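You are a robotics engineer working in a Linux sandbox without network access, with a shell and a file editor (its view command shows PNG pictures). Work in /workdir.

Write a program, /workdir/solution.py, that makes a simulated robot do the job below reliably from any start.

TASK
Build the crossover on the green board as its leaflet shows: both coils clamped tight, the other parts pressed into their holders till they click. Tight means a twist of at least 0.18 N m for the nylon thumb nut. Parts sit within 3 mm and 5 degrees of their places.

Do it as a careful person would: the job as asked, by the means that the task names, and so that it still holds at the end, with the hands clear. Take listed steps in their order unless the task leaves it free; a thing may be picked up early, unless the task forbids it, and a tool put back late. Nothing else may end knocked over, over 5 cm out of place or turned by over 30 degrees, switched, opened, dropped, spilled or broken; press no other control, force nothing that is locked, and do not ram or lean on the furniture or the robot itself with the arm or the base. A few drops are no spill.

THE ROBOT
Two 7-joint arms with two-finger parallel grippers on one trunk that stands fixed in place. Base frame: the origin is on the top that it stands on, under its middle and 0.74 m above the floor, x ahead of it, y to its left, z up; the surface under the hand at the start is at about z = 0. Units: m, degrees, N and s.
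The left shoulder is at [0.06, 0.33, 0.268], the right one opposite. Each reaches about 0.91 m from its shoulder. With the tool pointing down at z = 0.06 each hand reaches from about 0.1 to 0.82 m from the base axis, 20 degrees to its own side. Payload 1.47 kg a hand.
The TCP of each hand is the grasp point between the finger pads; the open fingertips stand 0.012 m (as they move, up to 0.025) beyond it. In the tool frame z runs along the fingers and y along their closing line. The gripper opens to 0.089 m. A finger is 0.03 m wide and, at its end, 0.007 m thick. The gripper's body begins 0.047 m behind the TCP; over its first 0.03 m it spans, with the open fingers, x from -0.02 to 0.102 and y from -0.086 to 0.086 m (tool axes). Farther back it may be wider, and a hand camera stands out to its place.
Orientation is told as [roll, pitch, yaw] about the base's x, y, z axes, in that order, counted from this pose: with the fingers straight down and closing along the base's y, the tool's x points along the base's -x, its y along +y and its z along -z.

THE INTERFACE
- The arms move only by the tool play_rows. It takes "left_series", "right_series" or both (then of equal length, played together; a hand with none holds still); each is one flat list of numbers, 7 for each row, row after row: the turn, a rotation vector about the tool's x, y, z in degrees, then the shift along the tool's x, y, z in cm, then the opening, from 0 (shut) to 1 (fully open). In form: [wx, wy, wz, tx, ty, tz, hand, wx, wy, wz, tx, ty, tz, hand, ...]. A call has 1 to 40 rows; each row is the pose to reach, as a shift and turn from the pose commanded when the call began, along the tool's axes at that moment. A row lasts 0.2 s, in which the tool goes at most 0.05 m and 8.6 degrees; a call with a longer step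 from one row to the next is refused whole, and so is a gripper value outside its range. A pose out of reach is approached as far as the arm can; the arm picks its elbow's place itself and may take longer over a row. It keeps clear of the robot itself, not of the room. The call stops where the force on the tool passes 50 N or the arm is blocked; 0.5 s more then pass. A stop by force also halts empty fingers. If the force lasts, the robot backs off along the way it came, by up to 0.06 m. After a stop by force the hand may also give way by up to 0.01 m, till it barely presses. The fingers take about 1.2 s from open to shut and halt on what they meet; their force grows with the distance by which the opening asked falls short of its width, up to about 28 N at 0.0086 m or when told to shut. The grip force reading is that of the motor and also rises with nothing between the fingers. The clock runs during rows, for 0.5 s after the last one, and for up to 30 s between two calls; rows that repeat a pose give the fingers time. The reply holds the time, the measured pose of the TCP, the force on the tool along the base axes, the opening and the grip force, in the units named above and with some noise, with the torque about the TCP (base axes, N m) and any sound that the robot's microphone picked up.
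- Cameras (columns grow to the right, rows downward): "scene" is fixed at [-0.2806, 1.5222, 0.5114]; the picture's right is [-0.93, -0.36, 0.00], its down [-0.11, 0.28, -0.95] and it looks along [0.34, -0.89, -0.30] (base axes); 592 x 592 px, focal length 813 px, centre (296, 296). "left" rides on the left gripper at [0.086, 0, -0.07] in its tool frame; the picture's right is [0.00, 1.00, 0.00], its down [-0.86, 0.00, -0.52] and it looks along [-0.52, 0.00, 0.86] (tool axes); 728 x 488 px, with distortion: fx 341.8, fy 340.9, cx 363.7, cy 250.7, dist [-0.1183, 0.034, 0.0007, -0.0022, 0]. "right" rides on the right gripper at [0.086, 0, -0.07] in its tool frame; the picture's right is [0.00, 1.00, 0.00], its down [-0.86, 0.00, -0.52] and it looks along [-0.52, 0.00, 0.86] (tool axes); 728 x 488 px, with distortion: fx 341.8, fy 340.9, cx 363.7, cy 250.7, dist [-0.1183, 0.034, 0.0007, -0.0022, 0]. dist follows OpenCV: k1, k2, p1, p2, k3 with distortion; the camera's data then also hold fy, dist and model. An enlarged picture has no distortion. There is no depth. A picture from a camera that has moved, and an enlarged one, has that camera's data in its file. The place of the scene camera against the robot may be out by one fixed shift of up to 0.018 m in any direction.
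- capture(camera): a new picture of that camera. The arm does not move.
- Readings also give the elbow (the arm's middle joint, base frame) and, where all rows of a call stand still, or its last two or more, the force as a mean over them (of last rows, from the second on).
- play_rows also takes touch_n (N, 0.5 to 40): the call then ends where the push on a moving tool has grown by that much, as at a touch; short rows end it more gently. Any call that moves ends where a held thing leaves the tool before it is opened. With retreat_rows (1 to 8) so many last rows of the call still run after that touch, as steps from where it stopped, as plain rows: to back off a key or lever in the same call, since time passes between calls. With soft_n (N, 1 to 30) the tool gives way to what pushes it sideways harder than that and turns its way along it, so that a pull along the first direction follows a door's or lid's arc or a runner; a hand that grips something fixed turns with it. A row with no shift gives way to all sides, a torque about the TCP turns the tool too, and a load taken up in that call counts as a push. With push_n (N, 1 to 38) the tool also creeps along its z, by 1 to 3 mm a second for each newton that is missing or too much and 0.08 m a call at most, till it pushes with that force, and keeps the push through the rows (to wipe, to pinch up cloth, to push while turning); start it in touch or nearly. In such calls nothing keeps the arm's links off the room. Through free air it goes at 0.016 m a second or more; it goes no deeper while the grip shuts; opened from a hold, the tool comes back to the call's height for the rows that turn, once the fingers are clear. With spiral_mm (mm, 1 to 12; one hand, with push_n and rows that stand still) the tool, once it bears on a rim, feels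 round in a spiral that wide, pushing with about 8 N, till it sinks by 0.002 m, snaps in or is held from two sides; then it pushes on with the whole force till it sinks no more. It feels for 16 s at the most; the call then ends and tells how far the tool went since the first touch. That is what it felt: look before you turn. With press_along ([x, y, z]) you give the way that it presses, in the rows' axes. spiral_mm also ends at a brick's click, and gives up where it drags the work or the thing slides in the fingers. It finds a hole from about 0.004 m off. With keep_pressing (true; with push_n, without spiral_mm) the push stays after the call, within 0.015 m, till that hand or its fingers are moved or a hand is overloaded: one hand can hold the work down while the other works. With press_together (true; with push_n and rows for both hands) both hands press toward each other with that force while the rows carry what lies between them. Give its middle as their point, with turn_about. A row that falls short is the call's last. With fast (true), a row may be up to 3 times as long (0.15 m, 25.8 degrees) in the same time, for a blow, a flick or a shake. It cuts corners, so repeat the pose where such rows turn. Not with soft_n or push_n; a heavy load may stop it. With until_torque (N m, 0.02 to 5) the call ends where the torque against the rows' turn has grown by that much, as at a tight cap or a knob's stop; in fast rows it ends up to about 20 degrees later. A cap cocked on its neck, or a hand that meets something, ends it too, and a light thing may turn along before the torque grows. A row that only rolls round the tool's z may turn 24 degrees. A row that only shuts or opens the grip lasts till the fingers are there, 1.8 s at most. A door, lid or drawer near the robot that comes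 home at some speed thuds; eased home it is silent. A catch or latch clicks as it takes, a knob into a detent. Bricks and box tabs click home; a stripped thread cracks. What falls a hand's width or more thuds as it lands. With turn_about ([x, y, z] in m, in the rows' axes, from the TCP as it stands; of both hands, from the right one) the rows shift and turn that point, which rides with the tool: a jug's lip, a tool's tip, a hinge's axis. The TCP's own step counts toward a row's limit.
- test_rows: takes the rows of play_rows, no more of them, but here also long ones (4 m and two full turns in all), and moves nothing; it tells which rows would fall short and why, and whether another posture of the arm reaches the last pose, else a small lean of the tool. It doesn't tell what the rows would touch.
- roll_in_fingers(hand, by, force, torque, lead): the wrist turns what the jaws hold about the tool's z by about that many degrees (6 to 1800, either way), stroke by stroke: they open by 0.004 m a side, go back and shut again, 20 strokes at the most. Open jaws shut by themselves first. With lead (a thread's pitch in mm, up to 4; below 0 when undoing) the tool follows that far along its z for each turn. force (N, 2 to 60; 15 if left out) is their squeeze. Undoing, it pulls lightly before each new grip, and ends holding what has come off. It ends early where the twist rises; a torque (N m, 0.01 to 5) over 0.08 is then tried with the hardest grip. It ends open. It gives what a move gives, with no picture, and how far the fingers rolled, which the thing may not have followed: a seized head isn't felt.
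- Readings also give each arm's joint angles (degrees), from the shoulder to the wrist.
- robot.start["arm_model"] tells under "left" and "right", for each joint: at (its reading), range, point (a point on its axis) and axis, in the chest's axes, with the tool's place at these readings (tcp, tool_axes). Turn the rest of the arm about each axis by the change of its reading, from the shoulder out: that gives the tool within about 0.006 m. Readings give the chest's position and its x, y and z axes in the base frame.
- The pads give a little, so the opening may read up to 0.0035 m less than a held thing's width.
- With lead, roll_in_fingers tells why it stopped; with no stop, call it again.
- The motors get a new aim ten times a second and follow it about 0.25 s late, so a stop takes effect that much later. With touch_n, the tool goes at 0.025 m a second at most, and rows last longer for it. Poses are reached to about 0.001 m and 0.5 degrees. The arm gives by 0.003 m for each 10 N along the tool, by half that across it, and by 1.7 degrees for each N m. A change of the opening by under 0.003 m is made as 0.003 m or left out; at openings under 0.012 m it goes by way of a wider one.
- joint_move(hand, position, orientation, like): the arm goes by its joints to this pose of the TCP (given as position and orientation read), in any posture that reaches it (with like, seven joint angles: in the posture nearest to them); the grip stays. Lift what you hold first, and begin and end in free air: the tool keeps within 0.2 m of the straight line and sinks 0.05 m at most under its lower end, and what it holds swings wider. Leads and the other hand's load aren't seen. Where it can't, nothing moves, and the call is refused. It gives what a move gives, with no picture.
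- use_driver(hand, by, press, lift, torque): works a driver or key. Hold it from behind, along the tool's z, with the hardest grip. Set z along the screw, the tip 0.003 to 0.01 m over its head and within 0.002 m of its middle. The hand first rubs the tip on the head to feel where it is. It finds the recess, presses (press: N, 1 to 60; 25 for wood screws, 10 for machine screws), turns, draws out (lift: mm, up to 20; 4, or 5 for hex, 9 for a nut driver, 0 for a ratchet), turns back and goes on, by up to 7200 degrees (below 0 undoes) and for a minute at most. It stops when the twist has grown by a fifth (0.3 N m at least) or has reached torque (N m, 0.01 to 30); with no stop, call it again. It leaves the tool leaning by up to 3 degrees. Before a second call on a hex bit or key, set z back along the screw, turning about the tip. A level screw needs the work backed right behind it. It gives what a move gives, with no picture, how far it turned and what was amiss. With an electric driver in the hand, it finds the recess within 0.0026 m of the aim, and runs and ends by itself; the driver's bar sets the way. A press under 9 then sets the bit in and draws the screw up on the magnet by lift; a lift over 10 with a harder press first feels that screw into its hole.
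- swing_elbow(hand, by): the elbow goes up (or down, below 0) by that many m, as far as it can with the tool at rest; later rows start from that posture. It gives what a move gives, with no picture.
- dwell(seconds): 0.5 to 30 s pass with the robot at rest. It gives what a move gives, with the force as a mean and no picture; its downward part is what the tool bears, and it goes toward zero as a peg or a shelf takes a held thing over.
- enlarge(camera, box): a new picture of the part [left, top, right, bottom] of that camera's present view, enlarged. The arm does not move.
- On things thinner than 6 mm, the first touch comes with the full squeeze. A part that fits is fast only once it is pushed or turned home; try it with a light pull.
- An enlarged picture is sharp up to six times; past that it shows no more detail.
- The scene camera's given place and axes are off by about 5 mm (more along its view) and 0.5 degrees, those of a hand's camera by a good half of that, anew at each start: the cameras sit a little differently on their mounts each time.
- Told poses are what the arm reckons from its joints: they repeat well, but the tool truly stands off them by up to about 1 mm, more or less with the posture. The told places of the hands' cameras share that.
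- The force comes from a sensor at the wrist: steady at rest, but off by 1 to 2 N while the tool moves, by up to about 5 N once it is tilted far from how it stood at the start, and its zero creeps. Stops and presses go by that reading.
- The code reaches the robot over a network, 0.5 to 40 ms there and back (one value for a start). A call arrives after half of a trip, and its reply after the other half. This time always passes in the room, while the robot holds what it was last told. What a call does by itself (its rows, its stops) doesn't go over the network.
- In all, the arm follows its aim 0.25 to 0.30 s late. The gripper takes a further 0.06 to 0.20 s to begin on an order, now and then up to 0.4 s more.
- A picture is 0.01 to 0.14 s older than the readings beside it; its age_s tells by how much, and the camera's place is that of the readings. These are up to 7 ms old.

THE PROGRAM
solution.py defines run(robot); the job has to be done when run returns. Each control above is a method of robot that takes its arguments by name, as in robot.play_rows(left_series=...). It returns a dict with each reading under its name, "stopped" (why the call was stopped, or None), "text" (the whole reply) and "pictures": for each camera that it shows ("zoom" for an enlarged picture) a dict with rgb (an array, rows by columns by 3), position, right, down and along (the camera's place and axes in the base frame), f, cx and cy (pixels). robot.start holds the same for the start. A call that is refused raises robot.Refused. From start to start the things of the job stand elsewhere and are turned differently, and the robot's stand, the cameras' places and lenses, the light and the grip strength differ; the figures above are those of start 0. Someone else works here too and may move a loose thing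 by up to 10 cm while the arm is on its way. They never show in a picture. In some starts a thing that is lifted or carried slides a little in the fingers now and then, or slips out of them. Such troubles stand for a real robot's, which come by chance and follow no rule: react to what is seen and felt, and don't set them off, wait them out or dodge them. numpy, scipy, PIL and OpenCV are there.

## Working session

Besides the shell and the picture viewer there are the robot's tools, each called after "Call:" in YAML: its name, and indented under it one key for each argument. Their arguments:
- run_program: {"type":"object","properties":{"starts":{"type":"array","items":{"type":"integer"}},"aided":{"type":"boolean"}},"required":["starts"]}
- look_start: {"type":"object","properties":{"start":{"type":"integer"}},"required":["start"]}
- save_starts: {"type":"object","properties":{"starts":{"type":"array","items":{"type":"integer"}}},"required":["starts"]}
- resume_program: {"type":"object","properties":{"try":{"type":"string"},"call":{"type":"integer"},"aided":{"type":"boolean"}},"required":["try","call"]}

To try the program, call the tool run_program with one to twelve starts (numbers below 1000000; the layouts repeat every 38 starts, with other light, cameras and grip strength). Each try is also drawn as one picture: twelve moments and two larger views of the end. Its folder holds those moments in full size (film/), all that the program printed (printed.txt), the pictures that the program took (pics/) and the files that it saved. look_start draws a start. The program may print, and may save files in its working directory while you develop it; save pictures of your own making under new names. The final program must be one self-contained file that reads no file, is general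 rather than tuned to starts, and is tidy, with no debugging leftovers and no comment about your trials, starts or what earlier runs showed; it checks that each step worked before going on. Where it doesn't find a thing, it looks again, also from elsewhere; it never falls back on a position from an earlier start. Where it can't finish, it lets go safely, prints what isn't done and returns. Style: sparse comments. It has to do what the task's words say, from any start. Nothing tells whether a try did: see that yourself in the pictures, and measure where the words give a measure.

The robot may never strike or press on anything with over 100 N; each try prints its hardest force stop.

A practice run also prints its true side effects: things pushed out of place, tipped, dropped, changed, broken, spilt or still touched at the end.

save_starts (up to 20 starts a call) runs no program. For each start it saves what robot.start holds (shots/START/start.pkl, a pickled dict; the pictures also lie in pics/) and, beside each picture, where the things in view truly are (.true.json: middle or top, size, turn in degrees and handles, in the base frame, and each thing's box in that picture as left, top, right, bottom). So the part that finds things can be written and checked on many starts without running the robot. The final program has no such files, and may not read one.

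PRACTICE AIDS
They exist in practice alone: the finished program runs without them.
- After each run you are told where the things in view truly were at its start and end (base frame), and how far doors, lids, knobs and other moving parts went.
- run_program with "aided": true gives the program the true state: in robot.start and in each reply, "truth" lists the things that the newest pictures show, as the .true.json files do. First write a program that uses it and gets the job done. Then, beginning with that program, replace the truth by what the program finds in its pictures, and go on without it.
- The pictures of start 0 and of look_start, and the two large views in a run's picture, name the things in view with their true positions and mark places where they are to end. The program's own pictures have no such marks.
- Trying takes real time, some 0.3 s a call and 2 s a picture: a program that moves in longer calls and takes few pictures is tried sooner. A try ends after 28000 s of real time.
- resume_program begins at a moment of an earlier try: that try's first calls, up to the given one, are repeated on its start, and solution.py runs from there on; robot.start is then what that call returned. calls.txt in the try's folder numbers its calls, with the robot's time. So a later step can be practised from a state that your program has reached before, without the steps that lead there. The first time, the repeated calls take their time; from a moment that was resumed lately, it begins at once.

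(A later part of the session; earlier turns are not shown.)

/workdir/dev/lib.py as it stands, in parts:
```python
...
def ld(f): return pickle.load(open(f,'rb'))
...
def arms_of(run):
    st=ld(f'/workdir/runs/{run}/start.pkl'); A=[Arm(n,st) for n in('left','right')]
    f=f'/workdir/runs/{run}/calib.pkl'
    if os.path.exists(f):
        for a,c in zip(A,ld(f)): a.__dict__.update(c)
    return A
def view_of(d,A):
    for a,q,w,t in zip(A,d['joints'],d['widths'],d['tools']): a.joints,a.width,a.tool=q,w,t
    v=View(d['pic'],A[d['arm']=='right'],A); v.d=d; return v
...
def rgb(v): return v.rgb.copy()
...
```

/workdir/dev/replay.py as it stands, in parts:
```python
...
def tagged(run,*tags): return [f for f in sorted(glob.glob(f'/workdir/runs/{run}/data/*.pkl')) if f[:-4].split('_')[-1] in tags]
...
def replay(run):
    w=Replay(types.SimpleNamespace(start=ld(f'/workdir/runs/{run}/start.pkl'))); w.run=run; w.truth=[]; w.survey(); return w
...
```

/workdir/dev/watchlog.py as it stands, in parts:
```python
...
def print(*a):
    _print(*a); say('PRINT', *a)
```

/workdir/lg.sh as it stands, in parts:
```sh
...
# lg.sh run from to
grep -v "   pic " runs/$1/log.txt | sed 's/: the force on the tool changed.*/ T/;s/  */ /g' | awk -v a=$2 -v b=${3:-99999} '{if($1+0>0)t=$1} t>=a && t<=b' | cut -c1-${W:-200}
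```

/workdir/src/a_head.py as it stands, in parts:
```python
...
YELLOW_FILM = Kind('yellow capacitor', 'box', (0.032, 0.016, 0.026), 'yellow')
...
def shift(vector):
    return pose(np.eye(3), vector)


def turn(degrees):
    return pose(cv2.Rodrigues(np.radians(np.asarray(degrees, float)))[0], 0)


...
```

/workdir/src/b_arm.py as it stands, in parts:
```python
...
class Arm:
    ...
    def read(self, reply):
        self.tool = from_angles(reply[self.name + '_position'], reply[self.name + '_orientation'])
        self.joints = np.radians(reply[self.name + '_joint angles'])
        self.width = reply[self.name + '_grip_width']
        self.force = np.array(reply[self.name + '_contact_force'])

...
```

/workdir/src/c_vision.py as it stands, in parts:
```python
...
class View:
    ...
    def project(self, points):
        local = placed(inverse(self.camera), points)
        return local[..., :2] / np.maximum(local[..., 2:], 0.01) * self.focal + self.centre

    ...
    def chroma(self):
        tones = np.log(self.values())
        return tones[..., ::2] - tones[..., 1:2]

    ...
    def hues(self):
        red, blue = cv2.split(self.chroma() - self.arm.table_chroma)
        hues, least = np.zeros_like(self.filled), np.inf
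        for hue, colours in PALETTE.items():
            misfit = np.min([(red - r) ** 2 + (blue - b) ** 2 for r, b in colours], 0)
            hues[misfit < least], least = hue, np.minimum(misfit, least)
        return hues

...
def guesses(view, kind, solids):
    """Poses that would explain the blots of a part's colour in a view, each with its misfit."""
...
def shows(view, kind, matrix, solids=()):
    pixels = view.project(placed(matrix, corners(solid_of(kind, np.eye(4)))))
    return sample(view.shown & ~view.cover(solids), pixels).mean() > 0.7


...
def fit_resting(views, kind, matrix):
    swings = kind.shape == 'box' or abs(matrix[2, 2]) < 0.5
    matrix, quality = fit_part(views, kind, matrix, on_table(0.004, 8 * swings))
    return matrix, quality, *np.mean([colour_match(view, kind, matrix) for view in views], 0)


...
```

Call:
run_program:
  starts: [9,11,35,24,28,31]
  aided: true

```text
start 9: the program ran to its end; ended at 1055 s after 443 calls; force stops 0; side effects: none; picture: runs/027_start9/film.png
truly, at the start (base frame, m): large coil middle [0.394, 0.599, 0.014], turned 107.0 degrees; small coil middle [0.301, 0.186, 0.01], turned -3.0 degrees; nylon thumb nut middle [0.016, 0.203, 0.008], turned -38.0 degrees; nylon thumb nut middle [0.549, 0.584, 0.008], turned -20.0 degrees; ceramic resistor middle [0.278, 0.678, 0.007], turned -177.0 degrees; ceramic resistor middle [0.235, 0.174, 0.006], turned -57.0 degrees; terminal plug middle [0.275, 0.563, 0.007], turned -58.0 degrees; film capacitor middle [0.443, 0.301, 0.011], turned 38.0 degrees; film capacitor middle [0.379, 0.809, 0.008], turned 106.0 degrees; round capacitor middle [0.433, 0.117, 0.015], turned -170.0 degrees; round capacitor middle [0.429, 0.471, 0.011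], turned 124.0 degrees; felt pad middle [0.385, -0.04, 0.01], turned 90.0 degrees; felt pad middle [0.465, -0.095, 0.01], turned 90.0 degrees; window brace middle [0.291, -0.085, 0.047], turned -90.0 degrees; crossover board middle [0.3, 0.37, 0.035], turned -90.0 degrees; felt pad middle [0.38, -0.135, 0.01], turned 90.0 degrees
truly, at the end (base frame, m): large coil middle [0.335, 0.449, 0.035], turned 111.0 degrees; small coil middle [0.341, 0.281, 0.031], turned 28.0 degrees; nylon thumb nut middle [0.342, 0.282, 0.049], turned 8.0 degrees; nylon thumb nut middle [0.335, 0.45, 0.057], turned 45.0 degrees; ceramic resistor middle [0.292, 0.362, 0.031], turned 90.0 degrees; ceramic resistor middle [0.248, 0.362, 0.03], turned 90.0 degrees; terminal plug middle [0.236, 0.458, 0.032], turned 90.0 degrees; terminal plug middle [0.244, 0.282, 0.032], turned 90.0 degrees; film capacitor middle [0.274, 0.448, 0.037], turned 90.0 degrees; film capacitor middle [0.288, 0.284, 0.034], turned 90.0 degrees; round capacitor middle [0.345, 0.382, 0.044], turned -39.0 degrees; round capacitor middle [0.346, 0.334, 0.039], turned 9.0 degrees; cone driver middle [0.235, -0.595, 0.023], turned 90.0 degrees; brass thumb screw middle [0.398, -0.6, 0.024], turned 90.0 degrees; small speaker cabinet middle [0.28, -0.36, 0.05], turned -90.0 degrees; dome tweeter middle [0.32, -0.64, 0.014], turned 90.0 degrees

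start 11: the program ran to its end; ended at 726 s after 210 calls; force stops 0; side effects: none; picture: runs/027_start11/film.png
truly, at the start (base frame, m): large coil middle [0.11, 0.136, 0.014], turned 64.0 degrees; nylon thumb nut middle [0.343, -0.23, 0.008], turned 14.0 degrees; nylon thumb nut middle [0.355, -0.124, 0.008], turned 87.0 degrees; ceramic resistor middle [0.246, 0.355, 0.007], turned 105.0 degrees; ceramic resistor middle [0.016, -0.25, 0.006], turned -140.0 degrees; terminal plug middle [0.282, -0.387, 0.007], turned 48.0 degrees; terminal plug middle [0.226, 0.237, 0.007], turned 76.0 degrees; film capacitor middle [0.265, 0.143, 0.008], turned -151.0 degrees; round capacitor middle [0.046, -0.131, 0.015], turned -58.0 degrees; round capacitor middle [-0.024, 0.173, 0.011], turned 102.0 degrees; crossover leaflet middle [0.498, -0.064, 0.133], turned -93.0 degrees; felt pad middle [0.365, -0.545, 0.01], turned 90.0 degrees; felt pad middle [0.285, -0.49, 0.01], turned 90.0 degrees; felt pad middle [0.28, -0.585, 0.01], turned 90.0 degrees; window brace middle [0.191, -0.535, 0.047], turned -90.0 degrees; brace rack middle [0.165, -0.535, 0.014], turned -90.0 degrees
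truly, at the end (base frame, m): large coil middle [0.234, -0.001, 0.035], turned 74.0 degrees; small coil middle [0.242, -0.169, 0.031], turned 105.0 degrees; nylon thumb nut middle [0.235, 0.0, 0.057], turned 19.0 degrees; nylon thumb nut middle [0.242, -0.168, 0.049], turned 93.0 degrees; ceramic resistor middle [0.192, -0.088, 0.031], turned 90.0 degrees; ceramic resistor middle [0.016, -0.25, 0.006], turned -140.0 degrees; terminal plug middle [0.282, -0.387, 0.007], turned 48.0 degrees; terminal plug middle [0.226, 0.237, 0.007], turned 76.0 degrees; film capacitor middle [0.061, -0.449, 0.011], turned 86.0 degrees; film capacitor middle [0.265, 0.143, 0.008], turned -151.0 degrees; round capacitor middle [0.046, -0.131, 0.015], turned -58.0 degrees; round capacitor middle [-0.024, 0.173, 0.011], turned 102.0 degrees; window brace middle [0.191, -0.535, 0.047], turned -90.0 degrees; window brace middle [0.139, -0.535, 0.047], turned -90.0 degrees; felt pad middle [0.28, -0.585, 0.01], turned 90.0 degrees; felt pad middle [0.285, -0.49, 0.01], turned 90.0 degrees
R2: no clear route for the left arm
R2: no clear route for the left arm
R2: the right hand fell short: None
R2: no clear route for the left arm
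R2: no way to take hold of the green resistor
R2: no way to take hold of the green resistor
R2: no way to take hold of the green resistor
R2: no way to take hold of the green resistor
R2: no way to take hold of the green resistor
R2: no way to take hold of the green resistor
R2: no way to take hold of the green resistor
R2: no way to take hold of the green resistor
R2: no way to take hold of the green resistor
R2: no way to take hold of the green resistor
R2: no way to take hold of the green resistor
R2: no way to take hold of the green resistor
R2: no way to take hold of the green resistor
R2: no way to take hold of the green resistor
R2: no way to take hold of the green resistor
R2: no way to take hold of the green resistor
R2: no way to take hold of the green resistor
R2: no way to take hold of the green resistor
R2: no way to take hold of the green resistor
R2: no way to take hold of the green resistor
Stopped: the green resistor could not be brought to R2. Not done: green resistor at R2, plug at IN, plug at OUT, red capacitor at C3, yellow capacitor at C4, blue capacitor at C1, black capacitor at C2

start 35: the program ran to its end; ended at 897 s after 344 calls; force stops 0; side effects: none; picture: runs/027_start35/film.png
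truly, at the start (base frame, m): large coil middle [0.291, 0.54, 0.014], turned -113.0 degrees; small coil middle [0.22, -0.071, 0.01], turned 8.0 degrees; nylon thumb nut middle [0.159, 0.03, 0.008], turned 81.0 degrees; nylon thumb nut middle [0.379, 0.627, 0.008], turned 17.0 degrees; ceramic resistor middle [0.12, 0.486, 0.007], turned 148.0 degrees; ceramic resistor middle [0.194, 0.1, 0.006], turned -119.0 degrees; terminal plug middle [0.385, 0.035, 0.007], turned -165.0 degrees; terminal plug middle [0.425, 0.433, 0.007], turned 175.0 degrees; film capacitor middle [0.133, 0.13, 0.011], turned 74.0 degrees; film capacitor middle [0.084, 0.558, 0.008], turned -123.0 degrees; round capacitor middle [0.298, 0.066, 0.015], turned 21.0 degrees; round capacitor middle [0.219, 0.477, 0.011], turned 33.0 degrees; crossover leaflet middle [0.597, 0.266, 0.133], turned -95.0 degrees; crossover board middle [0.3, 0.27, 0.035], turned -90.0 degrees; felt pad middle [0.385, -0.14, 0.01], turned 90.0 degrees; window brace middle [0.291, -0.185, 0.047], turned -90.0 degrees
truly, at the end (base frame, m): large coil middle [0.335, 0.349, 0.035], turned 172.0 degrees; small coil middle [0.342, 0.182, 0.031], turned 83.0 degrees; nylon thumb nut middle [0.334, 0.35, 0.057], turned 12.0 degrees; nylon thumb nut middle [0.341, 0.182, 0.049], turned -132.0 degrees; ceramic resistor middle [0.291, 0.262, 0.031], turned 90.0 degrees; ceramic resistor middle [0.247, 0.262, 0.03], turned 90.0 degrees; terminal plug middle [0.235, 0.358, 0.032], turned 90.0 degrees; terminal plug middle [0.243, 0.182, 0.032], turned 90.0 degrees; film capacitor middle [0.273, 0.348, 0.037], turned 90.0 degrees; film capacitor middle [0.084, 0.558, 0.008], turned -123.0 degrees; round capacitor middle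 [0.298, 0.066, 0.015], turned 21.0 degrees; round capacitor middle [0.219, 0.477, 0.011], turned 33.0 degrees; small speaker cabinet middle [0.28, -0.46, 0.05], turned -90.0 degrees; cone driver middle [0.235, -0.695, 0.023], turned 90.0 degrees; brass thumb screw middle [0.398, -0.7, 0.024], turned 90.0 degrees; small baffle middle [0.45, -0.46, 0.028], turned -90.0 degrees
Stopped: the yellow capacitor is not to be seen. Not done: yellow capacitor at C4, blue capacitor at C1, black capacitor at C2

start 24: the program ran to its end; ended at 1030 s after 445 calls; force stops 0; side effects: none; picture: runs/027_start24/film.png
truly, at the start (base frame, m): large coil middle [0.383, 0.542, 0.014], turned -6.0 degrees; small coil middle [0.115, 0.003, 0.01], turned 16.0 degrees; nylon thumb nut middle [0.247, -0.011, 0.008], turned -153.0 degrees; nylon thumb nut middle [0.291, 0.524, 0.008], turned -44.0 degrees; ceramic resistor middle [0.457, 0.346, 0.007], turned 92.0 degrees; ceramic resistor middle [0.306, -0.075, 0.006], turned -152.0 degrees; terminal plug middle [0.159, 0.101, 0.007], turned -60.0 degrees; terminal plug middle [0.338, 0.36, 0.007], turned 111.0 degrees; film capacitor middle [0.1, -0.069, 0.011], turned 107.0 degrees; film capacitor middle [0.21, 0.421, 0.008], turned -90.0 degrees; round capacitor middle [0.158, 0.213, 0.015], turned 145.0 degrees; round capacitor middle [0.16, 0.438, 0.011], turned 107.0 degrees; crossover leaflet middle [0.607, 0.115, 0.133], turned -94.0 degrees; crossover board middle [0.3, 0.17, 0.035], turned -90.0 degrees
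truly, at the end (base frame, m): large coil middle [0.335, 0.25, 0.035], turned -78.0 degrees; small coil middle [0.342, 0.083, 0.031], turned 17.0 degrees; nylon thumb nut middle [0.335, 0.25, 0.057], turned -164.0 degrees; nylon thumb nut middle [0.341, 0.082, 0.049], turned -133.0 degrees; ceramic resistor middle [0.292, 0.162, 0.031], turned 90.0 degrees; ceramic resistor middle [0.248, 0.162, 0.03], turned 90.0 degrees; terminal plug middle [0.243, 0.082, 0.032], turned 90.0 degrees; terminal plug middle [0.236, 0.258, 0.032], turned 90.0 degrees; film capacitor middle [0.274, 0.248, 0.037], turned 90.0 degrees; film capacitor middle [0.287, 0.084, 0.034], turned 90.0 degrees; round capacitor middle [0.346, 0.182, 0.044], turned 20.0 degrees; round capacitor middle [0.345, 0.134, 0.039], turned 6.0 degrees; small speaker cabinet middle [0.28, -0.56, 0.05], turned -90.0 degrees; small baffle middle [0.45, -0.56, 0.028], turned -90.0 degrees; window brace middle [0.239, -0.285, 0.047], turned -90.0 degrees; window brace middle [0.291, -0.285, 0.047], turned -90.0 degrees
IN: the fingers did not close on the plug

start 28: the program ran to its end; ended at 1060 s after 144 calls; force stops 0; side effects: none; picture: runs/027_start28/film.png
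truly, at the start (base frame, m): large coil middle [0.133, -0.088, 0.014], turned 3.0 degrees; small coil middle [0.353, -0.434, 0.01], turned -137.0 degrees; nylon thumb nut middle [0.452, -0.518, 0.008], turned 133.0 degrees; nylon thumb nut middle [0.243, 0.005, 0.008], turned 111.0 degrees; ceramic resistor middle [0.312, -0.015, 0.007], turned -44.0 degrees; ceramic resistor middle [0.261, -0.426, 0.006], turned 109.0 degrees; terminal plug middle [0.461, -0.34, 0.007], turned -68.0 degrees; terminal plug middle [0.426, 0.097, 0.007], turned 136.0 degrees; film capacitor middle [0.074, -0.49, 0.011], turned 67.0 degrees; film capacitor middle [0.155, 0.065, 0.008], turned -23.0 degrees; round capacitor middle [0.428, -0.256, 0.015], turned 8.0 degrees; round capacitor middle [0.164, -0.369, 0.011], turned -29.0 degrees; window brace middle [0.239, -0.685, 0.047], turned -90.0 degrees; window brace middle [0.291, -0.685, 0.047], turned -90.0 degrees; brace rack middle [0.265, -0.685, 0.014], turned -90.0 degrees; felt pad middle [0.38, -0.735, 0.01], turned 90.0 degrees
truly, at the end (base frame, m): large coil middle [0.336, -0.15, 0.035], turned -7.0 degrees; small coil middle [0.343, -0.317, 0.031], turned -101.0 degrees; nylon thumb nut middle [0.336, -0.15, 0.057], turned -152.0 degrees; nylon thumb nut middle [0.412, -0.358, 0.011], turned 140.0 degrees; ceramic resistor middle [0.312, -0.015, 0.007], turned -44.0 degrees; ceramic resistor middle [0.261, -0.426, 0.006], turned 109.0 degrees; terminal plug middle [0.461, -0.34, 0.007], turned -68.0 degrees; terminal plug middle [0.426, 0.097, 0.007], turned 136.0 degrees; film capacitor middle [0.074, -0.49, 0.011], turned 67.0 degrees; film capacitor middle [0.155, 0.065, 0.008], turned -23.0 degrees; round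 capacitor middle [0.428, -0.256, 0.015], turned 8.0 degrees; round capacitor middle [0.164, -0.369, 0.011], turned -29.0 degrees; window brace middle [0.239, -0.685, 0.047], turned -90.0 degrees; window brace middle [0.291, -0.685, 0.047], turned -90.0 degrees; brace rack middle [0.265, -0.685, 0.014], turned -90.0 degrees; felt pad middle [0.385, -0.64, 0.01], turned 90.0 degrees
L2: the nut does not run down its thread
Stopped: the nut neither gets tight nor comes off. Not done: thumb nut at L2, white resistor at R1, green resistor at R2, plug at IN, plug at OUT, red capacitor at C3, yellow capacitor at C4, blue capacitor at C1, black capacitor at C2

start 31: the program ran to its end; ended at 1086 s after 458 calls; force stops 0; side effects: none; picture: runs/027_start31/film.png
truly, at the start (base frame, m): large coil middle [0.129, 0.582, 0.014], turned 158.0 degrees; small coil middle [0.422, 0.02, 0.01], turned 67.0 degrees; nylon thumb nut middle [0.296, -0.078, 0.008], turned -55.0 degrees; nylon thumb nut middle [0.288, 0.637, 0.008], turned -128.0 degrees; ceramic resistor middle [0.321, 0.53, 0.007], turned 150.0 degrees; terminal plug middle [0.156, 0.023, 0.007], turned -36.0 degrees; terminal plug middle [0.259, 0.466, 0.007], turned 142.0 degrees; film capacitor middle [0.468, 0.273, 0.011], turned -98.0 degrees; film capacitor middle [0.381, 0.45, 0.008], turned -151.0 degrees; round capacitor middle [0.274, 0.097, 0.015], turned -31.0 degrees; round capacitor middle [0.127, 0.419, 0.011], turned 16.0 degrees; felt pad middle [0.385, -0.14, 0.01], turned 90.0 degrees; felt pad middle [0.465, -0.195, 0.01], turned 90.0 degrees; window brace middle [0.291, -0.185, 0.047], turned -90.0 degrees; crossover leaflet middle [0.624, 0.243, 0.133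], turned -91.0 degrees; felt pad middle [0.38, -0.235, 0.01], turned 90.0 degrees
truly, at the end (base frame, m): large coil middle [0.335, 0.351, 0.035], turned 20.0 degrees; small coil middle [0.342, 0.182, 0.031], turned 59.0 degrees; nylon thumb nut middle [0.335, 0.35, 0.057], turned -57.0 degrees; nylon thumb nut middle [0.342, 0.182, 0.049], turned 42.0 degrees; ceramic resistor middle [0.292, 0.262, 0.031], turned 90.0 degrees; ceramic resistor middle [0.248, 0.262, 0.03], turned 90.0 degrees; terminal plug middle [0.236, 0.358, 0.032], turned 90.0 degrees; terminal plug middle [0.244, 0.182, 0.032], turned 90.0 degrees; film capacitor middle [0.274, 0.348, 0.037], turned 90.0 degrees; film capacitor middle [0.288, 0.184, 0.034], turned 90.0 degrees; round capacitor middle [0.346, 0.282, 0.044], turned -8.0 degrees; round capacitor middle [0.346, 0.234, 0.039], turned -83.0 degrees; small speaker cabinet middle [0.28, -0.46, 0.05], turned -90.0 degrees; cone driver middle [0.235, -0.695, 0.023], turned 90.0 degrees; brass thumb screw middle [0.398, -0.7, 0.024], turned 90.0 degrees; small baffle middle [0.45, -0.46, 0.028], turned -90.0 degrees
L2: the fingers did not close on the small coil
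C2: the black capacitor slipped out of the right hand
```

```bash
cd /workdir; grep -n "STEP L2 thumb" -A60 runs/027_start28/log.txt | sed 's/: the force on the tool changed.*/ T/;s/  */ /g' | cut -c1-330
```

```text
117:STEP L2 thumb nut cpu 26
118- 311.6 joint r [243.6 4.9 112.6] F [-0.1 0. 0.3] w38.3 g0 [60, -6, 2, 145, 0, 41, 77] 
119- 312.3 play_ r [243.6 4.4 112.7] F [0. 0.1 0.2] w38.3 g0 
120- pic 26 sight
121- accept thumb nut merit 0.73 sure inf err [ 0.4 -0.5 -0. ] dz0 dy0 tilt 0/0 
122- 313.4 play_ r [243.6 4.5 112.7] F [-0.1 0. 0.1] w38.3 g0 
123- 317.6 play_ r {'touch_n': 5} [243.1 4.5 27.2] F [0.2 0. 0.2] w38.3 g0 
124- 319.0 play_ r [243.1 4.5 27.1] F [0.1 0. 0.3] w25.5 g28 
125- 320.1 play_ r [243.1 4.3 112.4] F [-0.1 -0.1 0. ] w25.5 g28 
126- 322.3 joint r [ 342.4 -318.4 153.6] F [0.1 0.3 0.3] w25.5 g28 [3, -33, -1, 160, -1, 53, 93] 
127- pic 27 seat
128- held q0.42 slid [ 0.9 -0. -1.2] rot [0. 0. 0.] 
129- inhand thumb nut err [ 0.6 -0.4 -0.6] dz0 dy0 tilt 0/0 board [-0.2 -0.1]
130- 323.5 play_ r [ 342. -317.4 88. ] F [0.2 0.1 0.1] w25.5 g28 
131- 325.9 play_ r {'touch_n': 4} [ 342.3 -317.4 73.9] F [-0.2 0. 0.5] w25.5 g28 stopped in row 10 (right hand) T
132- 389.6 roll_ r {'by': 1800} [ 341.2 -318.5 73.2] F [0. 0.1 0.1] w38.3 g0 fingers rolled: 1010.0 | strokes: 7
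133- 452.0 roll_ r {'by': 1800} [ 341.8 -318.6 70.7] F [0. 0.1 0. ] w38.3 g0 fingers rolled: 900.0 | strokes: 6
134- 487.3 roll_ r {'by': 1800} [ 341.5 -318.6 71.2] F [ 0. 0.4 -0.1] w38.3 g0 fingers rolled: 258.0 | strokes: 4 | stopped: the twist at the wrist rose to the torque asked for
135- 561.9 roll_ r {'by': -1800} [ 341.9 -318.9 72.8] F [-0.1 0.3 0.1] w38.3 g0 fingers rolled: -981.0 | strokes: 7
136- 636.9 roll_ r {'by': -1800} [ 342. -318.1 75.5] F [-0.1 0.4 0. ] w38.3 g0 fingers rolled: -900.0 | strokes: 6
137- 667.8 roll_ r {'by': -1800} [ 340.7 -317.7 80.1] F [-0.2 0.5 0. ] w25.2 g28 fingers rolled: -360.0 | strokes: 3 | stopped: it has come off its thread and is still held
138- 669.6 play_ r [ 341.7 -317. 120.7] F [-0.2 0.3 0.1] w25.2 g28 right hand out of reach, approached as far as the arm can: row 6 (row 6: joint 2, 7 at its end (1 is at the shoulder); short by 0.008 m and 8.0 degrees)
139-PRINT L2: the nut does not run down its thread
140- pic 28 held
141- held q0.32 slid [-0.6 0. 1. ] rot [0. 0. 0.] 
142- inhand thumb nut err [ 0.8 0.3 -0.7] dz0 dy0 tilt 0/0 board [0. 0.]
143- 672.5 joint r [ 398.7 -228.5 373.2] F [-0.1 0. -0.2] w25.2 g28 [74, -42, -31, 126, -38, 88, -119] 
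144- 674.8 joint r [350. 180. 111.2] F [-0.1 0.2 0. ] w25.2 g28 [60, 29, 0, 97, 0, 54, -60] 
145- 675.8 play_ r [350.6 179.8 57.4] F [-0.1 0.3 0.4] w25.2 g27 
146- 678.8 play_ r {'touch_n': 3} [350.3 179.8 28.6] F [-0.1 0.5 0.5] w25.2 g28 stopped in row 12 (right hand) T
147- 679.9 play_ r [350.3 179.7 28.6] F [-0.1 0.3 -0.1] w39.1 g0 
148- 681.1 play_ r [350. 178.1 111.9] F [ 0. 0.1 -0.3] w39.1 g0 
149- 682.4 joint r [350.1 179.9 112. ] F [-0.2 0.5 -0.1] w39.1 g0 [59, 29, 2, 97, -1, 54, -59] 
150- 683.2 play_ r [350.1 179.8 111.9] F [ 0. 0.3 -0.1] w39.1 g0 
151- pic 29 sight
152- accept thumb nut merit 0.71 sure inf err [ 0.4 -0.9 0. ] dz0 dy0 tilt 0/0 
153- 684.3 play_ r [350.3 178.8 111.9] F [0. 0.2 0. ] w39.1 g0 
154- 688.4 play_ r {'touch_n': 5} [350.1 179.7 26.8] F [-0.1 0.4 0. ] w39.1 g0 
155- 689.8 play_ r [350.1 179.7 26.7] F [0.1 0.4 0.1] w25.2 g28 
156- 691.0 play_ r [350.1 178.4 111.9] F [0.1 0.3 0. ] w25.2 g28 
157- 694.0 joint r [ 343.6 -318.3 152.8] F [0. 0.4 0.1] w25.2 g28 [3, -32, -1, 159, 0, 53, -8] 
158- pic 30 seat
159- held q0.30 slid [ 0.2 0.1 -0.5] rot [0. 0. 0.] 
160- inhand thumb nut err [ 0. 0.4 -0.5] dz0 dy0 tilt 0/0 board [-0.4 1. ]
161- 695.4 play_ r [ 342.5 -316.5 88.9] F [-0.2 0.4 -0.2] w25.2 g28 
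162- 697.8 play_ r {'touch_n': 4} [ 342.7 -317.4 75. ] F [ 0. -2.5 -0.5] w25.2 g28 stopped in row 9 (right hand) T
163- 720.0 roll_ r {'by': 1800} [ 345.3 -318.4 74.3] F [-0.2 0.4 0.6] w0.0 g23 fingers rolled: 210.0 | strokes: 2 | stopped: the grip shut on nothing
164- 794.9 roll_ r {'by': 1800} [ 342.8 -317.8 69.8] F [-0.4 0.3 0. ] w12.8 g0 fingers rolled: 865.0 | strokes: 9
165- 854.7 roll_ r {'by': 1800} [ 341.8 -318.5 68.5] F [-0.3 0.6 -0.1] w12.8 g0 fingers rolled: 930.0 | strokes: 6
166- 930.6 roll_ r {'by': 1800} [ 341.7 -318.4 67. ] F [-0.3 0.4 -0.1] w12.8 g0 fingers rolled: 633.0 | strokes: 10
167- 977.3 roll_ r {'by': 1800} [ 342.8 -317.7 66.5] F [-0.3 0.3 0. ] w12.8 g0 fingers rolled: 359.0 | strokes: 7 | stopped: it turns too hard, or the strokes slip, at about 0.09 N m
168-1045.6 roll_ r {'by': 1800} [ 342.6 -318.3 66.2] F [-0.2 0.1 -0.1] w12.8 g0 fingers rolled: 864.0 | strokes: 7
169-1049.2 play_ r [ 341.8 -317.2 75.4] F [-0.4 0.2 0.1] w12.8 g0 
170-1051.5 roll_ r {'by': -1800} [ 341.8 -317.2 75.4] F [-0.2 0.3 -0.2] w0.0 g23 fingers rolled: 0.0 | strokes: 0 | stopped: the jaws are shut, and hold nothing
171-1053.6 roll_ r {'by': -1800} [ 341.8 -317.2 75.4] F [-0.3 0.2 0. ] w0.0 g23 fingers rolled: 0.0 | strokes: 0 | stopped: the jaws are shut, and hold nothing
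172-1055.7 roll_ r {'by': -1800} [ 341.8 -317.2 75.4] F [-0.3 0.2 -0.1] w0.0 g23 fingers rolled: 0.0 | strokes: 0 | stopped: the jaws are shut, and hold nothing
173-1057.7 roll_ r {'by': -1800} [ 341.8 -317.2 75.4] F [-0.4 0.4 0.1] w0.0 g23 fingers rolled: 0.0 | strokes: 0 | stopped: the jaws are shut, and hold nothing
174-PRINT Stopped: the nut neither gets tight nor comes off. Not done: thumb nut at L2, white resistor at R1, green resistor at R2, plug at IN, plug at OUT, red capacitor at C3, yellow capacitor at C4, blue capacitor at C1, black capacitor at C2
175-1059.7 joint r [ 239.1 -539.9 400.3] F [0. 0.6 0. ] w0.0 g22 [-50, -37, 0, 121, 0, 96, -60] 
176-END cpu 30
```

```bash
cd /workdir && grep -n "STEP R2" -A50 runs/027_start11/log.txt | sed 's/: the force on the tool changed.*/ T/;s/  */ /g' | cut -c1-250; grep -E "THING|BOARD" runs/027_start11/log.txt runs/027_start35/log.txt| cut -c1-200; grep -n "STEP C4" -A50 runs/027_start35/log.txt | sed 's/: the force on the tool changed.*/ T/;s/  */ /g' | cut -c1-150
```

```text
179:STEP R2 green resistor cpu 36
180- 571.1 joint r [ 1.4 -232. 111.9] F [-0.3 -0.9 0.3] w22.0 g0 [159, -48, -38, 169, -23, 84, 19] 
181- 572.7 play_ r [ 1.4 -232.1 112. ] F [-0.4 -0.9 0.4] w60.1 g0 
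182- pic 32 sight
183- accept green resistor merit 0.94 sure 43 err [0.6 0.9 0. ] dz0 dy0 tilt 90/90 
184- 576.4 joint r [ -2.3 -226.6 111.5] F [-0.5 -0.9 0.6] w60.1 g0 [123, -39, 3, 169, -1, 77, -5] 
185- 577.2 play_ r [ -2.2 -226.6 111.6] F [-0.4 -0.9 0.6] w60.1 g0 
186- pic 33 sight
187- accept green resistor merit 0.98 sure 40 err [0.7 1. 0. ] dz0 dy0 tilt 90/90 
188- 582.3 joint r [ 241.1 -192.9 246.6] F [-0.6 -1. 0.4] w60.1 g0 [36, -38, 2, 145, 0, 87, -32] 
189- 584.8 joint r [ 239.2 -540.4 400.7] F [-0.2 -0.9 0.2] w60.1 g0 [-50, -36, 0, 121, 0, 96, -60] 
190-PRINT R2: no clear route for the left arm
191-PRINT R2: no clear route for the left arm
192- 606.5 joint r [ 238.6 -196.6 247.4] F [ 0. -1.3 -0.1] w60.1 g0 [23, -39, 10, 145, 6, 88, -34] 
193- 608.6 joint r [ 8.4 -227.3 111.3] F [-0.3 -0.9 0.3] w60.1 g0 [94, -42, 22, 170, 13, 80, -9] 
194- 609.9 play_ r [ 9. -226.4 111.1] F [-0.4 -0.9 0.2] w62.7 g0 
195- pic 34 sight
196- accept green resistor merit 0.91 sure 44 err [0.9 0.7 0. ] dz0 dy0 tilt 90/90 
197- 611.0 play_ r [ 9. -226.4 111.1] F [-0.3 -1. 0.3] w62.7 g0 
198- 614.4 play_ r {'touch_n': 5} [ 14.4 -241.9 47.7] F [-0.3 -1. 0.3] w62.7 g0 right hand out of reach, approached as far as the arm can: row 14 (row 14: the arm would meet the robot's body; short by 0.004 m and 0.0 degrees)
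199- 615.6 play_ r [ 14.4 -241.9 47.6] F [-0.4 -0.9 0.3] w70.8 g0 
200- 616.7 play_ r [ 7.4 -222.7 130.4] F [-0.3 -0.8 0. ] w70.8 g0 
201-PRINT R2: the right hand fell short: None
202- 620.6 joint r [ 237.4 -199.1 259.2] F [-0.3 -0.9 -0.1] w70.8 g0 [22, -40, 10, 144, 6, 90, -34] 
203- 623.0 joint r [ 239.6 -540.6 399.9] F [-0.2 -1. 0.1] w70.8 g0 [-50, -37, 0, 121, 0, 96, -60] 
204-PRINT R2: no clear route for the left arm
205-PRINT R2: no way to take hold of the green resistor
206- SEARCH green resistor [ 16.9 -249.3 6. ]
207- 656.2 joint r [ 121.7 -156.9 319.7] F [-0.1 -0.8 0.4] w70.8 g0 [68, -60, 2, 145, 1, 95, 68] 
208- 657.4 play_ r [ 121.8 -156.9 319.7] F [-0.1 -0.8 0.2] w88.9 g0 
209- pic 35 search
210- accept green resistor merit 0.77 sure 6 err [1. 0.3 0. ] dz0 dy0 tilt 90/90 
211- FOUND [ 17. -249.7 6. ] err [1. 0.3 0. ] dz0 dy0 tilt 90/90 {'name': 'ceramic resistor', 'centre': [0.016, -0.25, 0.006], 'size': [0.046, 0.012, 0.018], 'yaw': -140.0, 'tilt': 90, 'foot_top_z': [0.0, 0.012]}
212-PRINT R2: no way to take hold of the green resistor
213- SEARCH green resistor [ 17. -249.7 6. ]
214- 659.8 joint r [ 121.8 -156.9 319.7] F [-0.1 -0.7 0.3] w88.9 g0 [68, -60, 2, 145, 1, 95, 68] 
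215- pic 36 search
216- accept green resistor merit 0.75 sure 6 err [1. 0.3 0. ] dz1 dy0 tilt 90/90 
217- FOUND [ 17. -249.7 6. ] err [1. 0.3 0. ] dz1 dy0 tilt 90/90 {'name': 'ceramic resistor', 'centre': [0.016, -0.25, 0.006], 'size': [0.046, 0.012, 0.018], 'yaw': -140.0, 'tilt': 90, 'foot_top_z': [0.0, 0.012]}
218-PRINT R2: no way to take hold of the green resistor
219- SEARCH green resistor [ 17. -249.7 6. ]
220- 662.6 joint r [ 121.8 -156.9 319.7] F [-0.1 -0.8 0.4] w88.9 g0 [68, -60, 2, 145, 1, 95, 68] 
221- pic 37 search
222- accept green resistor merit 0.76 sure 6 err [1. 0.4 0. ] dz0 dy0 tilt 90/90 
223- FOUND [ 17. -249.6 6. ] err [1. 0.4 0. ] dz0 dy0 tilt 90/90 {'name': 'ceramic resistor', 'centre': [0.016, -0.25, 0.006], 'size': [0.046, 0.012, 0.018], 'yaw': -140.0, 'tilt': 90, 'foot_top_z': [0.0, 0.012]}
224-PRINT R2: no way to take hold of the green resistor
225- SEARCH green resistor [ 17. -249.6 6. ]
226- 665.4 joint r [ 121.8 -156.9 319.7] F [-0.2 -0.8 0.4] w88.9 g0 [68, -60, 2, 145, 1, 95, 68] 
227- pic 38 search
228- accept green resistor merit 0.76 sure 6 err [1. 0.4 0. ] dz1 dy0 tilt 90/90 
229- FOUND [ 17. -249.6 6. ] err [1. 0.4 0. ] dz1 dy0 tilt 90/90 {'name': 'ceramic resistor', 'centre': [0.016, -0.25, 0.006], 'size': [0.046, 0.012, 0.018], 'yaw': -140.0, 'tilt': 90, 'foot_top_z': [0.0, 0.012]}
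runs/027_start11/log.txt:BOARD [199.7 -80.3  21. ] [0.  0.  0.1] leaflet True cpu 23
runs/027_start11/log.txt:  THING large coil [110.3 136.1  14. ] err [0.3 0.1 0. ] dz0 dy0 tilt 0/0 sure inf
runs/027_start11/log.txt:  THING small coil [ 186.4 -376.3   10. ] err [ 0.4 -1.3  0. ] dz0 dy0 tilt 0/0 sure inf
runs/027_start11/log.txt:  THING thumb nut [ 344.5 -231.5    8. ] err [ 1.5 -1.5  0. ] dz0 dy0 tilt 0/0 sure inf
runs/027_start11/log.txt:  THING thumb nut [ 354.8 -124.3    8. ] err [-0.2 -0.3  0. ] dz0 dy0 tilt 0/0 sure inf
runs/027_start11/log.txt:  THING white resistor [245.3 354.9   7. ] err [-0.7 -0.1  0. ] dz0 dy0 tilt 90/90 sure 26
runs/027_start11/log.txt:  THING green resistor [  16.4 -250.3    6. ] err [ 0.4 -0.3  0. ] dz1 dy0 tilt 90/90 sure 5
runs/027_start11/log.txt:  THING plug [ 281.7 -388.8    7. ] err [-0.3 -1.8  0. ] dz1 dy0 tilt 90/90 sure 12
runs/027_start11/log.txt:  THING plug [226.1 237.4   7. ] err [0.1 0.4 0. ] dz1 dy0 tilt 90/90 sure 9
runs/027_start11/log.txt:  THING red capacitor [  59.3 -451.    11. ] err [-1.7 -2.   0. ] dz1 dy0 tilt 90/90 sure 10
runs/027_start11/log.txt:  THING yellow capacitor [265.  142.7   8. ] err [-0.  -0.3  0. ] dz1 dy0 tilt 90/90 sure 15
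runs/027_start11/log.txt:  THING blue capacitor [  45.6 -131.4   15. ] err [-0.4 -0.4  0. ] dz0 dy0 tilt 90/90 sure 11
runs/027_start11/log.txt:  THING black capacitor [-22.5 172.6  11. ] err [ 1.5 -0.4  0. ] dz0 dy0 tilt 90/90 sure 1
runs/027_start35/log.txt:BOARD [299.6 270.1  21. ] [ 0.   0.  -0.1] leaflet True cpu 23
runs/027_start35/log.txt:  THING large coil [291.2 539.   14. ] err [ 0.2 -1.   0. ] dz0 dy0 tilt 0/0 sure inf
runs/027_start35/log.txt:  THING small coil [219.7 -71.7  10. ] err [-0.3 -0.7  0. ] dz0 dy0 tilt 0/0 sure inf
runs/027_start35/log.txt:  THING thumb nut [157.8  29.    8. ] err [-1.2 -1.  -0. ] dz0 dy0 tilt 0/0 sure inf
runs/027_start35/log.txt:  THING thumb nut [378.6 625.9   8. ] err [-0.4 -1.1 -0. ] dz0 dy0 tilt 0/0 sure inf
runs/027_start35/log.txt:  THING white resistor [118.9 485.5   7. ] err [-1.1 -0.5  0. ] dz0 dy0 tilt 90/90 sure 14
runs/027_start35/log.txt:  THING green resistor [195.1 100.8   6. ] err [1.1 0.8 0. ] dz0 dy0 tilt 90/90 sure 15
runs/027_start35/log.txt:  THING plug [424.9 433.2   7. ] err [-0.1  0.2  0. ] dz2 dy0 tilt 90/90 sure 7
runs/027_start35/log.txt:  THING plug [384.7  35.3   7. ] err [-0.3  0.3  0. ] dz2 dy0 tilt 90/90 sure 4
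runs/027_start35/log.txt:  THING red capacitor [132.6 130.   11. ] err [-0.4  0.   0. ] dz0 dy0 tilt 90/90 sure 22
runs/027_start35/log.txt:  THING yellow capacitor [299.6 270.1  21. ] LOST sure 0
runs/027_start35/log.txt:  THING blue capacitor [297.7  65.9  15. ] err [-0.3 -0.1  0. ] dz179 dy0 tilt 90/90 sure 2
runs/027_start35/log.txt:  THING black capacitor [219.3 476.8  11. ] err [ 0.3 -0.2  0. ] dz151 dy0 tilt 90/90 sure 10
357:STEP C4 yellow capacitor cpu 51
358- SEARCH yellow capacitor [299.6 270.1 21. ]
359- 825.0 joint r [ 580.3 -207.8 349.4] F [0.4 0.5 0.2] w30.0 g0 [8, 13, 10, 82, -9, 87, 55] 
360- 828.0 joint r [ 239. -539.8 400. ] F [0.2 0.3 0.2] w30.0 g0 [-50, -37, 0, 121, 0, 96, -60] 
361- 830.4 joint l [299.3 269.6 199.9] F [0.3 0.1 0.1] w56.2 g0 [14, -46, 1, 159, 0, 67, 14] 
362- 831.7 play_ l [299.3 269.7 199.9] F [ 0.3 0.2 -0.6] w88.9 g0 
363- pic 54 search
364- 834.4 joint l [299.6 269.4 199.7] F [ 0.1 0.3 -0.1] w88.9 g0 [15, -46, -1, 159, 0, 67, -75] 
365- pic 55 search
366- 836.7 joint l [239.5 539.7 400.7] F [ 0.3 0.2 -0.1] w88.9 g0 [-50, -37, 0, 121, 0, 96, -60] 
367- 838.6 joint r [ 532.6 -250.4 360.3] F [0. 0.4 0.1] w30.0 g0 [7, 0, 2, 95, 0, 85, -40] 
368- 841.3 joint r [300.9 269.8 200.7] F [0.2 0.7 0.3] w30.0 g0 [67, 37, 2, 69, -2, 73, -21] 
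369- 843.8 play_ r [299.5 270.6 199.9] F [0. 0.3 0.5] w88.9 g0 
370- pic 56 search
371- 846.8 joint r [ 533.2 -250.1 359.3] F [0.1 0.3 0. ] w88.9 g0 [10, 1, 0, 95, -1, 85, -40] 
372- 849.4 joint r [ 240.4 -539.6 400.3] F [0. 0.2 0.6] w88.9 g0 [-50, -37, 0, 121, 0, 96, -59] 
373- 853.0 joint l [300.2 270.4 200.1] F [ 0.3 0.4 -0.3] w88.9 g0 [15, -46, 0, 159, 0, 67, -166] 
374- pic 57 search
375- 854.7 joint l [300.3 200.1 359.9] F [0.3 0.5 0. ] w88.9 g0 [30, -39, -1, 129, 0, 90, -131] 
376- pic 58 search
377- 860.4 joint l [280.4 300.4 359.9] F [ 0.2 0.5 -0.3] w88.9 g0 [6, -49, 1, 134, 1, 95, 117] 
378- pic 59 search
379- 862.9 joint l [440.5 250.1 359.8] F [ 0.4 0.6 -0.1] w88.9 g0 [12, -17, 0, 113, 0, 84, 32] 
380- pic 60 search
381- 864.5 joint l [219.8 100.4 360.2] F [0.2 0.4 0.5] w88.9 g0 [52, -38, 2, 128, 1, 90, 74] 
382- pic 61 search
383- 867.8 joint l [440.2 579.2 359.6] F [0.3 0.3 0.1] w88.9 g0 [-29, -4, -4, 100, 0, 84, -13] 
384- pic 62 search
385- 870.0 joint l [199.8 600.3 359.9] F [0.4 0.3 0. ] w88.9 g0 [-62, -33, 0, 125, 0, 88, -43] 
386- pic 63 search
387- 872.0 joint l [280.3 449.8 359.9] F [0.3 0.3 0. ] w88.9 g0 [-29, -44, 0, 132, 0, 92, -99] 
388- pic 64 search
389- 873.5 joint l [240.1 540.4 399.9] F [0.4 0.3 0.1] w88.9 g0 [-50, -36, 0, 120, 0, 96, -59] 
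390- 875.9 joint r [ 300.6 -199.3 359.7] F [-0.2 0.2 -0.2] w88.9 g0 [30, -39, -1, 129, 0, 90, -131] 
391- pic 65 search
392- 881.5 joint r [ 280.8 -300.4 360.1] F [0. 0.5 0. ] w88.9 g0 [6, -49, 1, 134, 1, 95, 117] 
393- pic 66 search
394- 884.8 joint r [ 439.7 -250.2 359.7] F [ 0.5 0.7 -0.1] w88.9 g0 [12, -17, 0, 113, 0, 84, 32] 
395- pic 67 search
396- 886.4 joint r [219.5 -99.6 360.3] F [0.2 0.5 0. ] w88.9 g0 [52, -38, 2, 128, 1, 90, 74] 
397- pic 68 search
398- 888.9 joint r [ 438.8 -580.5 359.6] F [0. 0.1 0.2] w88.9 g0 [-30, -4, -3, 100, 0, 84, -14] 
399- pic 69 search
400- 891.1 joint r [ 200.4 -599.7 359.6] F [0.3 0.2 0.4] w88.9 g0 [-62, -33, 0, 126, 0, 88, -43] 
401- pic 70 search
402- 893.9 joint r [ 279.8 -450.1 360.3] F [0.2 0.4 0. ] w88.9 g0 [-29, -44, 0, 132, 0, 92, -99] 
403- pic 71 search
404- NOTFOUND [299.6 270.1 21. ] err [ 215.6 -287.9 13. ] dz90 dy90 tilt 0/90 BIGERR {'name': 'film capacitor', 'centre': [0.084, 0.558, 0.008], 'size
405-PRINT Stopped: the yellow capacitor is not to be seen. Not done: yellow capacitor at C4, blue capacitor at C1, black capacitor at C2
406- 897.3 joint r [ 239.8 -540.8 400. ] F [0. 0.4 0. ] w88.9 g0 [-50, -36, 0, 121, 0, 96, -60] 
407-END cpu 55
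```

```bash
cd /workdir && cat > /tmp/y1.py <<'EOF'
exec(open('/workdir/dev/replay.py').read().split("if __name__")[0])
run='027_start35'; A=arms_of(run); P=np.array([.084,.558,.008]); ims=[]
for f in tagged(run,'survey','search'):
    v=view_of(ld(f),A); px=v.project(P[None])[0]
    if 40<px[0]<790 and 40<px[1]<550:
        M=shift(P)@turn(-123*Z)@turn(90*X)
        g=guesses(v,YELLOW_FILM,[])
        print(f[-14:],px,shows(v,YELLOW_FILM,M),[(round(a*1000,1),b[:2,3]) for a,b in g], fit_resting([v],YELLOW_FILM,M)[1:], v.hues[int(px[1]),int(px[0])], v.chroma()[int(px[1]),int(px[0])]-v.arm.table_chroma)
        im=rgb(v); im[v.shown==0]//=2; cv2.circle(im,np.int32(px),30,(255,0,0),1); ims.append(im)
cv2.imwrite('/workdir/view/a.jpg',np.vstack([np.hstack((ims+[ims[0]*0]*4)[i:i+2]) for i in (0,2)])[...,::-1])
EOF
python3 /tmp/y1.py
```

```text
002_survey.pkl [241.345 390.922] False [] (np.float64(0.5068884357079334), np.float64(0.21875), np.float64(0.625)) 0 [-0.089 -0.092]
003_survey.pkl [ 94.607 280.256] True [(np.float64(2.8), array([0.084, 0.557]))] (np.float64(0.6021265630115424), np.float64(0.453125), np.float64(1.0)) 0 [-0.139 -0.181]
004_survey.pkl [430.975 391.524] True [] (np.float64(0.5340141735015413), np.float64(0.296875), np.float64(1.0)) 0 [-0.155 -0.138]
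005_survey.pkl [447.052 266.269] True [] (np.float64(0.5002933027965979), np.float64(0.09375), np.float64(1.0)) 0 [-0.159 -0.084]
006_survey.pkl [560.916 258.948] True [] (np.float64(0.5889340521034752), np.float64(0.125), np.float64(1.0)) 0 [-0.158 -0.043]
008_survey.pkl [490.123 534.755] False [] (np.float64(0.49903188021510775), np.float64(0.375), np.float64(0.5625)) 5 [ 0.077 -0.283]
054_search.pkl [163.99  408.167] True [] (np.float64(0.5936351104238111), np.float64(0.40625), np.float64(1.0)) 0 [-0.086 -0.088]
055_search.pkl [591.653 449.271] False [] (np.float64(0.0), np.float64(0.0), np.float64(0.875)) 0 [-0.038  0.069]
060_search.pkl [152.693 334.394] True [] (np.float64(0.5795495831145517), np.float64(0.265625), np.float64(1.0)) 0 [-0.142 -0.068]
062_search.pkl [359.27  385.074] True [] (np.float64(0.5611745445139024), np.float64(0.3125), np.float64(1.0)) 0 [-0.156 -0.146]
063_search.pkl [417.752 271.162] True [] (np.float64(0.5191663364477831), np.float64(0.046875), np.float64(1.0)) 0 [-0.153 -0.072]
064_search.pkl [519.504 298.44 ] True [] (np.float64(0.5885027573378269), np.float64(0.140625), np.float64(1.0)) 0 [-0.159 -0.077]
066_search.pkl [617.785 510.056] False [] (np.float64(0.0), np.float64(0.0), np.float64(0.0)) 1 [-0.109  0.19 ]
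067_search.pkl [108.915 480.523] True [] (np.float64(0.5288704431762359), np.float64(0.46875), np.float64(0.875)) 0 [ 0.056 -0.255]
068_search.pkl [ 78.527 392.757] True [] (np.float64(0.5455421039957199), np.float64(0.3125), np.float64(1.0)) 0 [ 0.028 -0.113]
```

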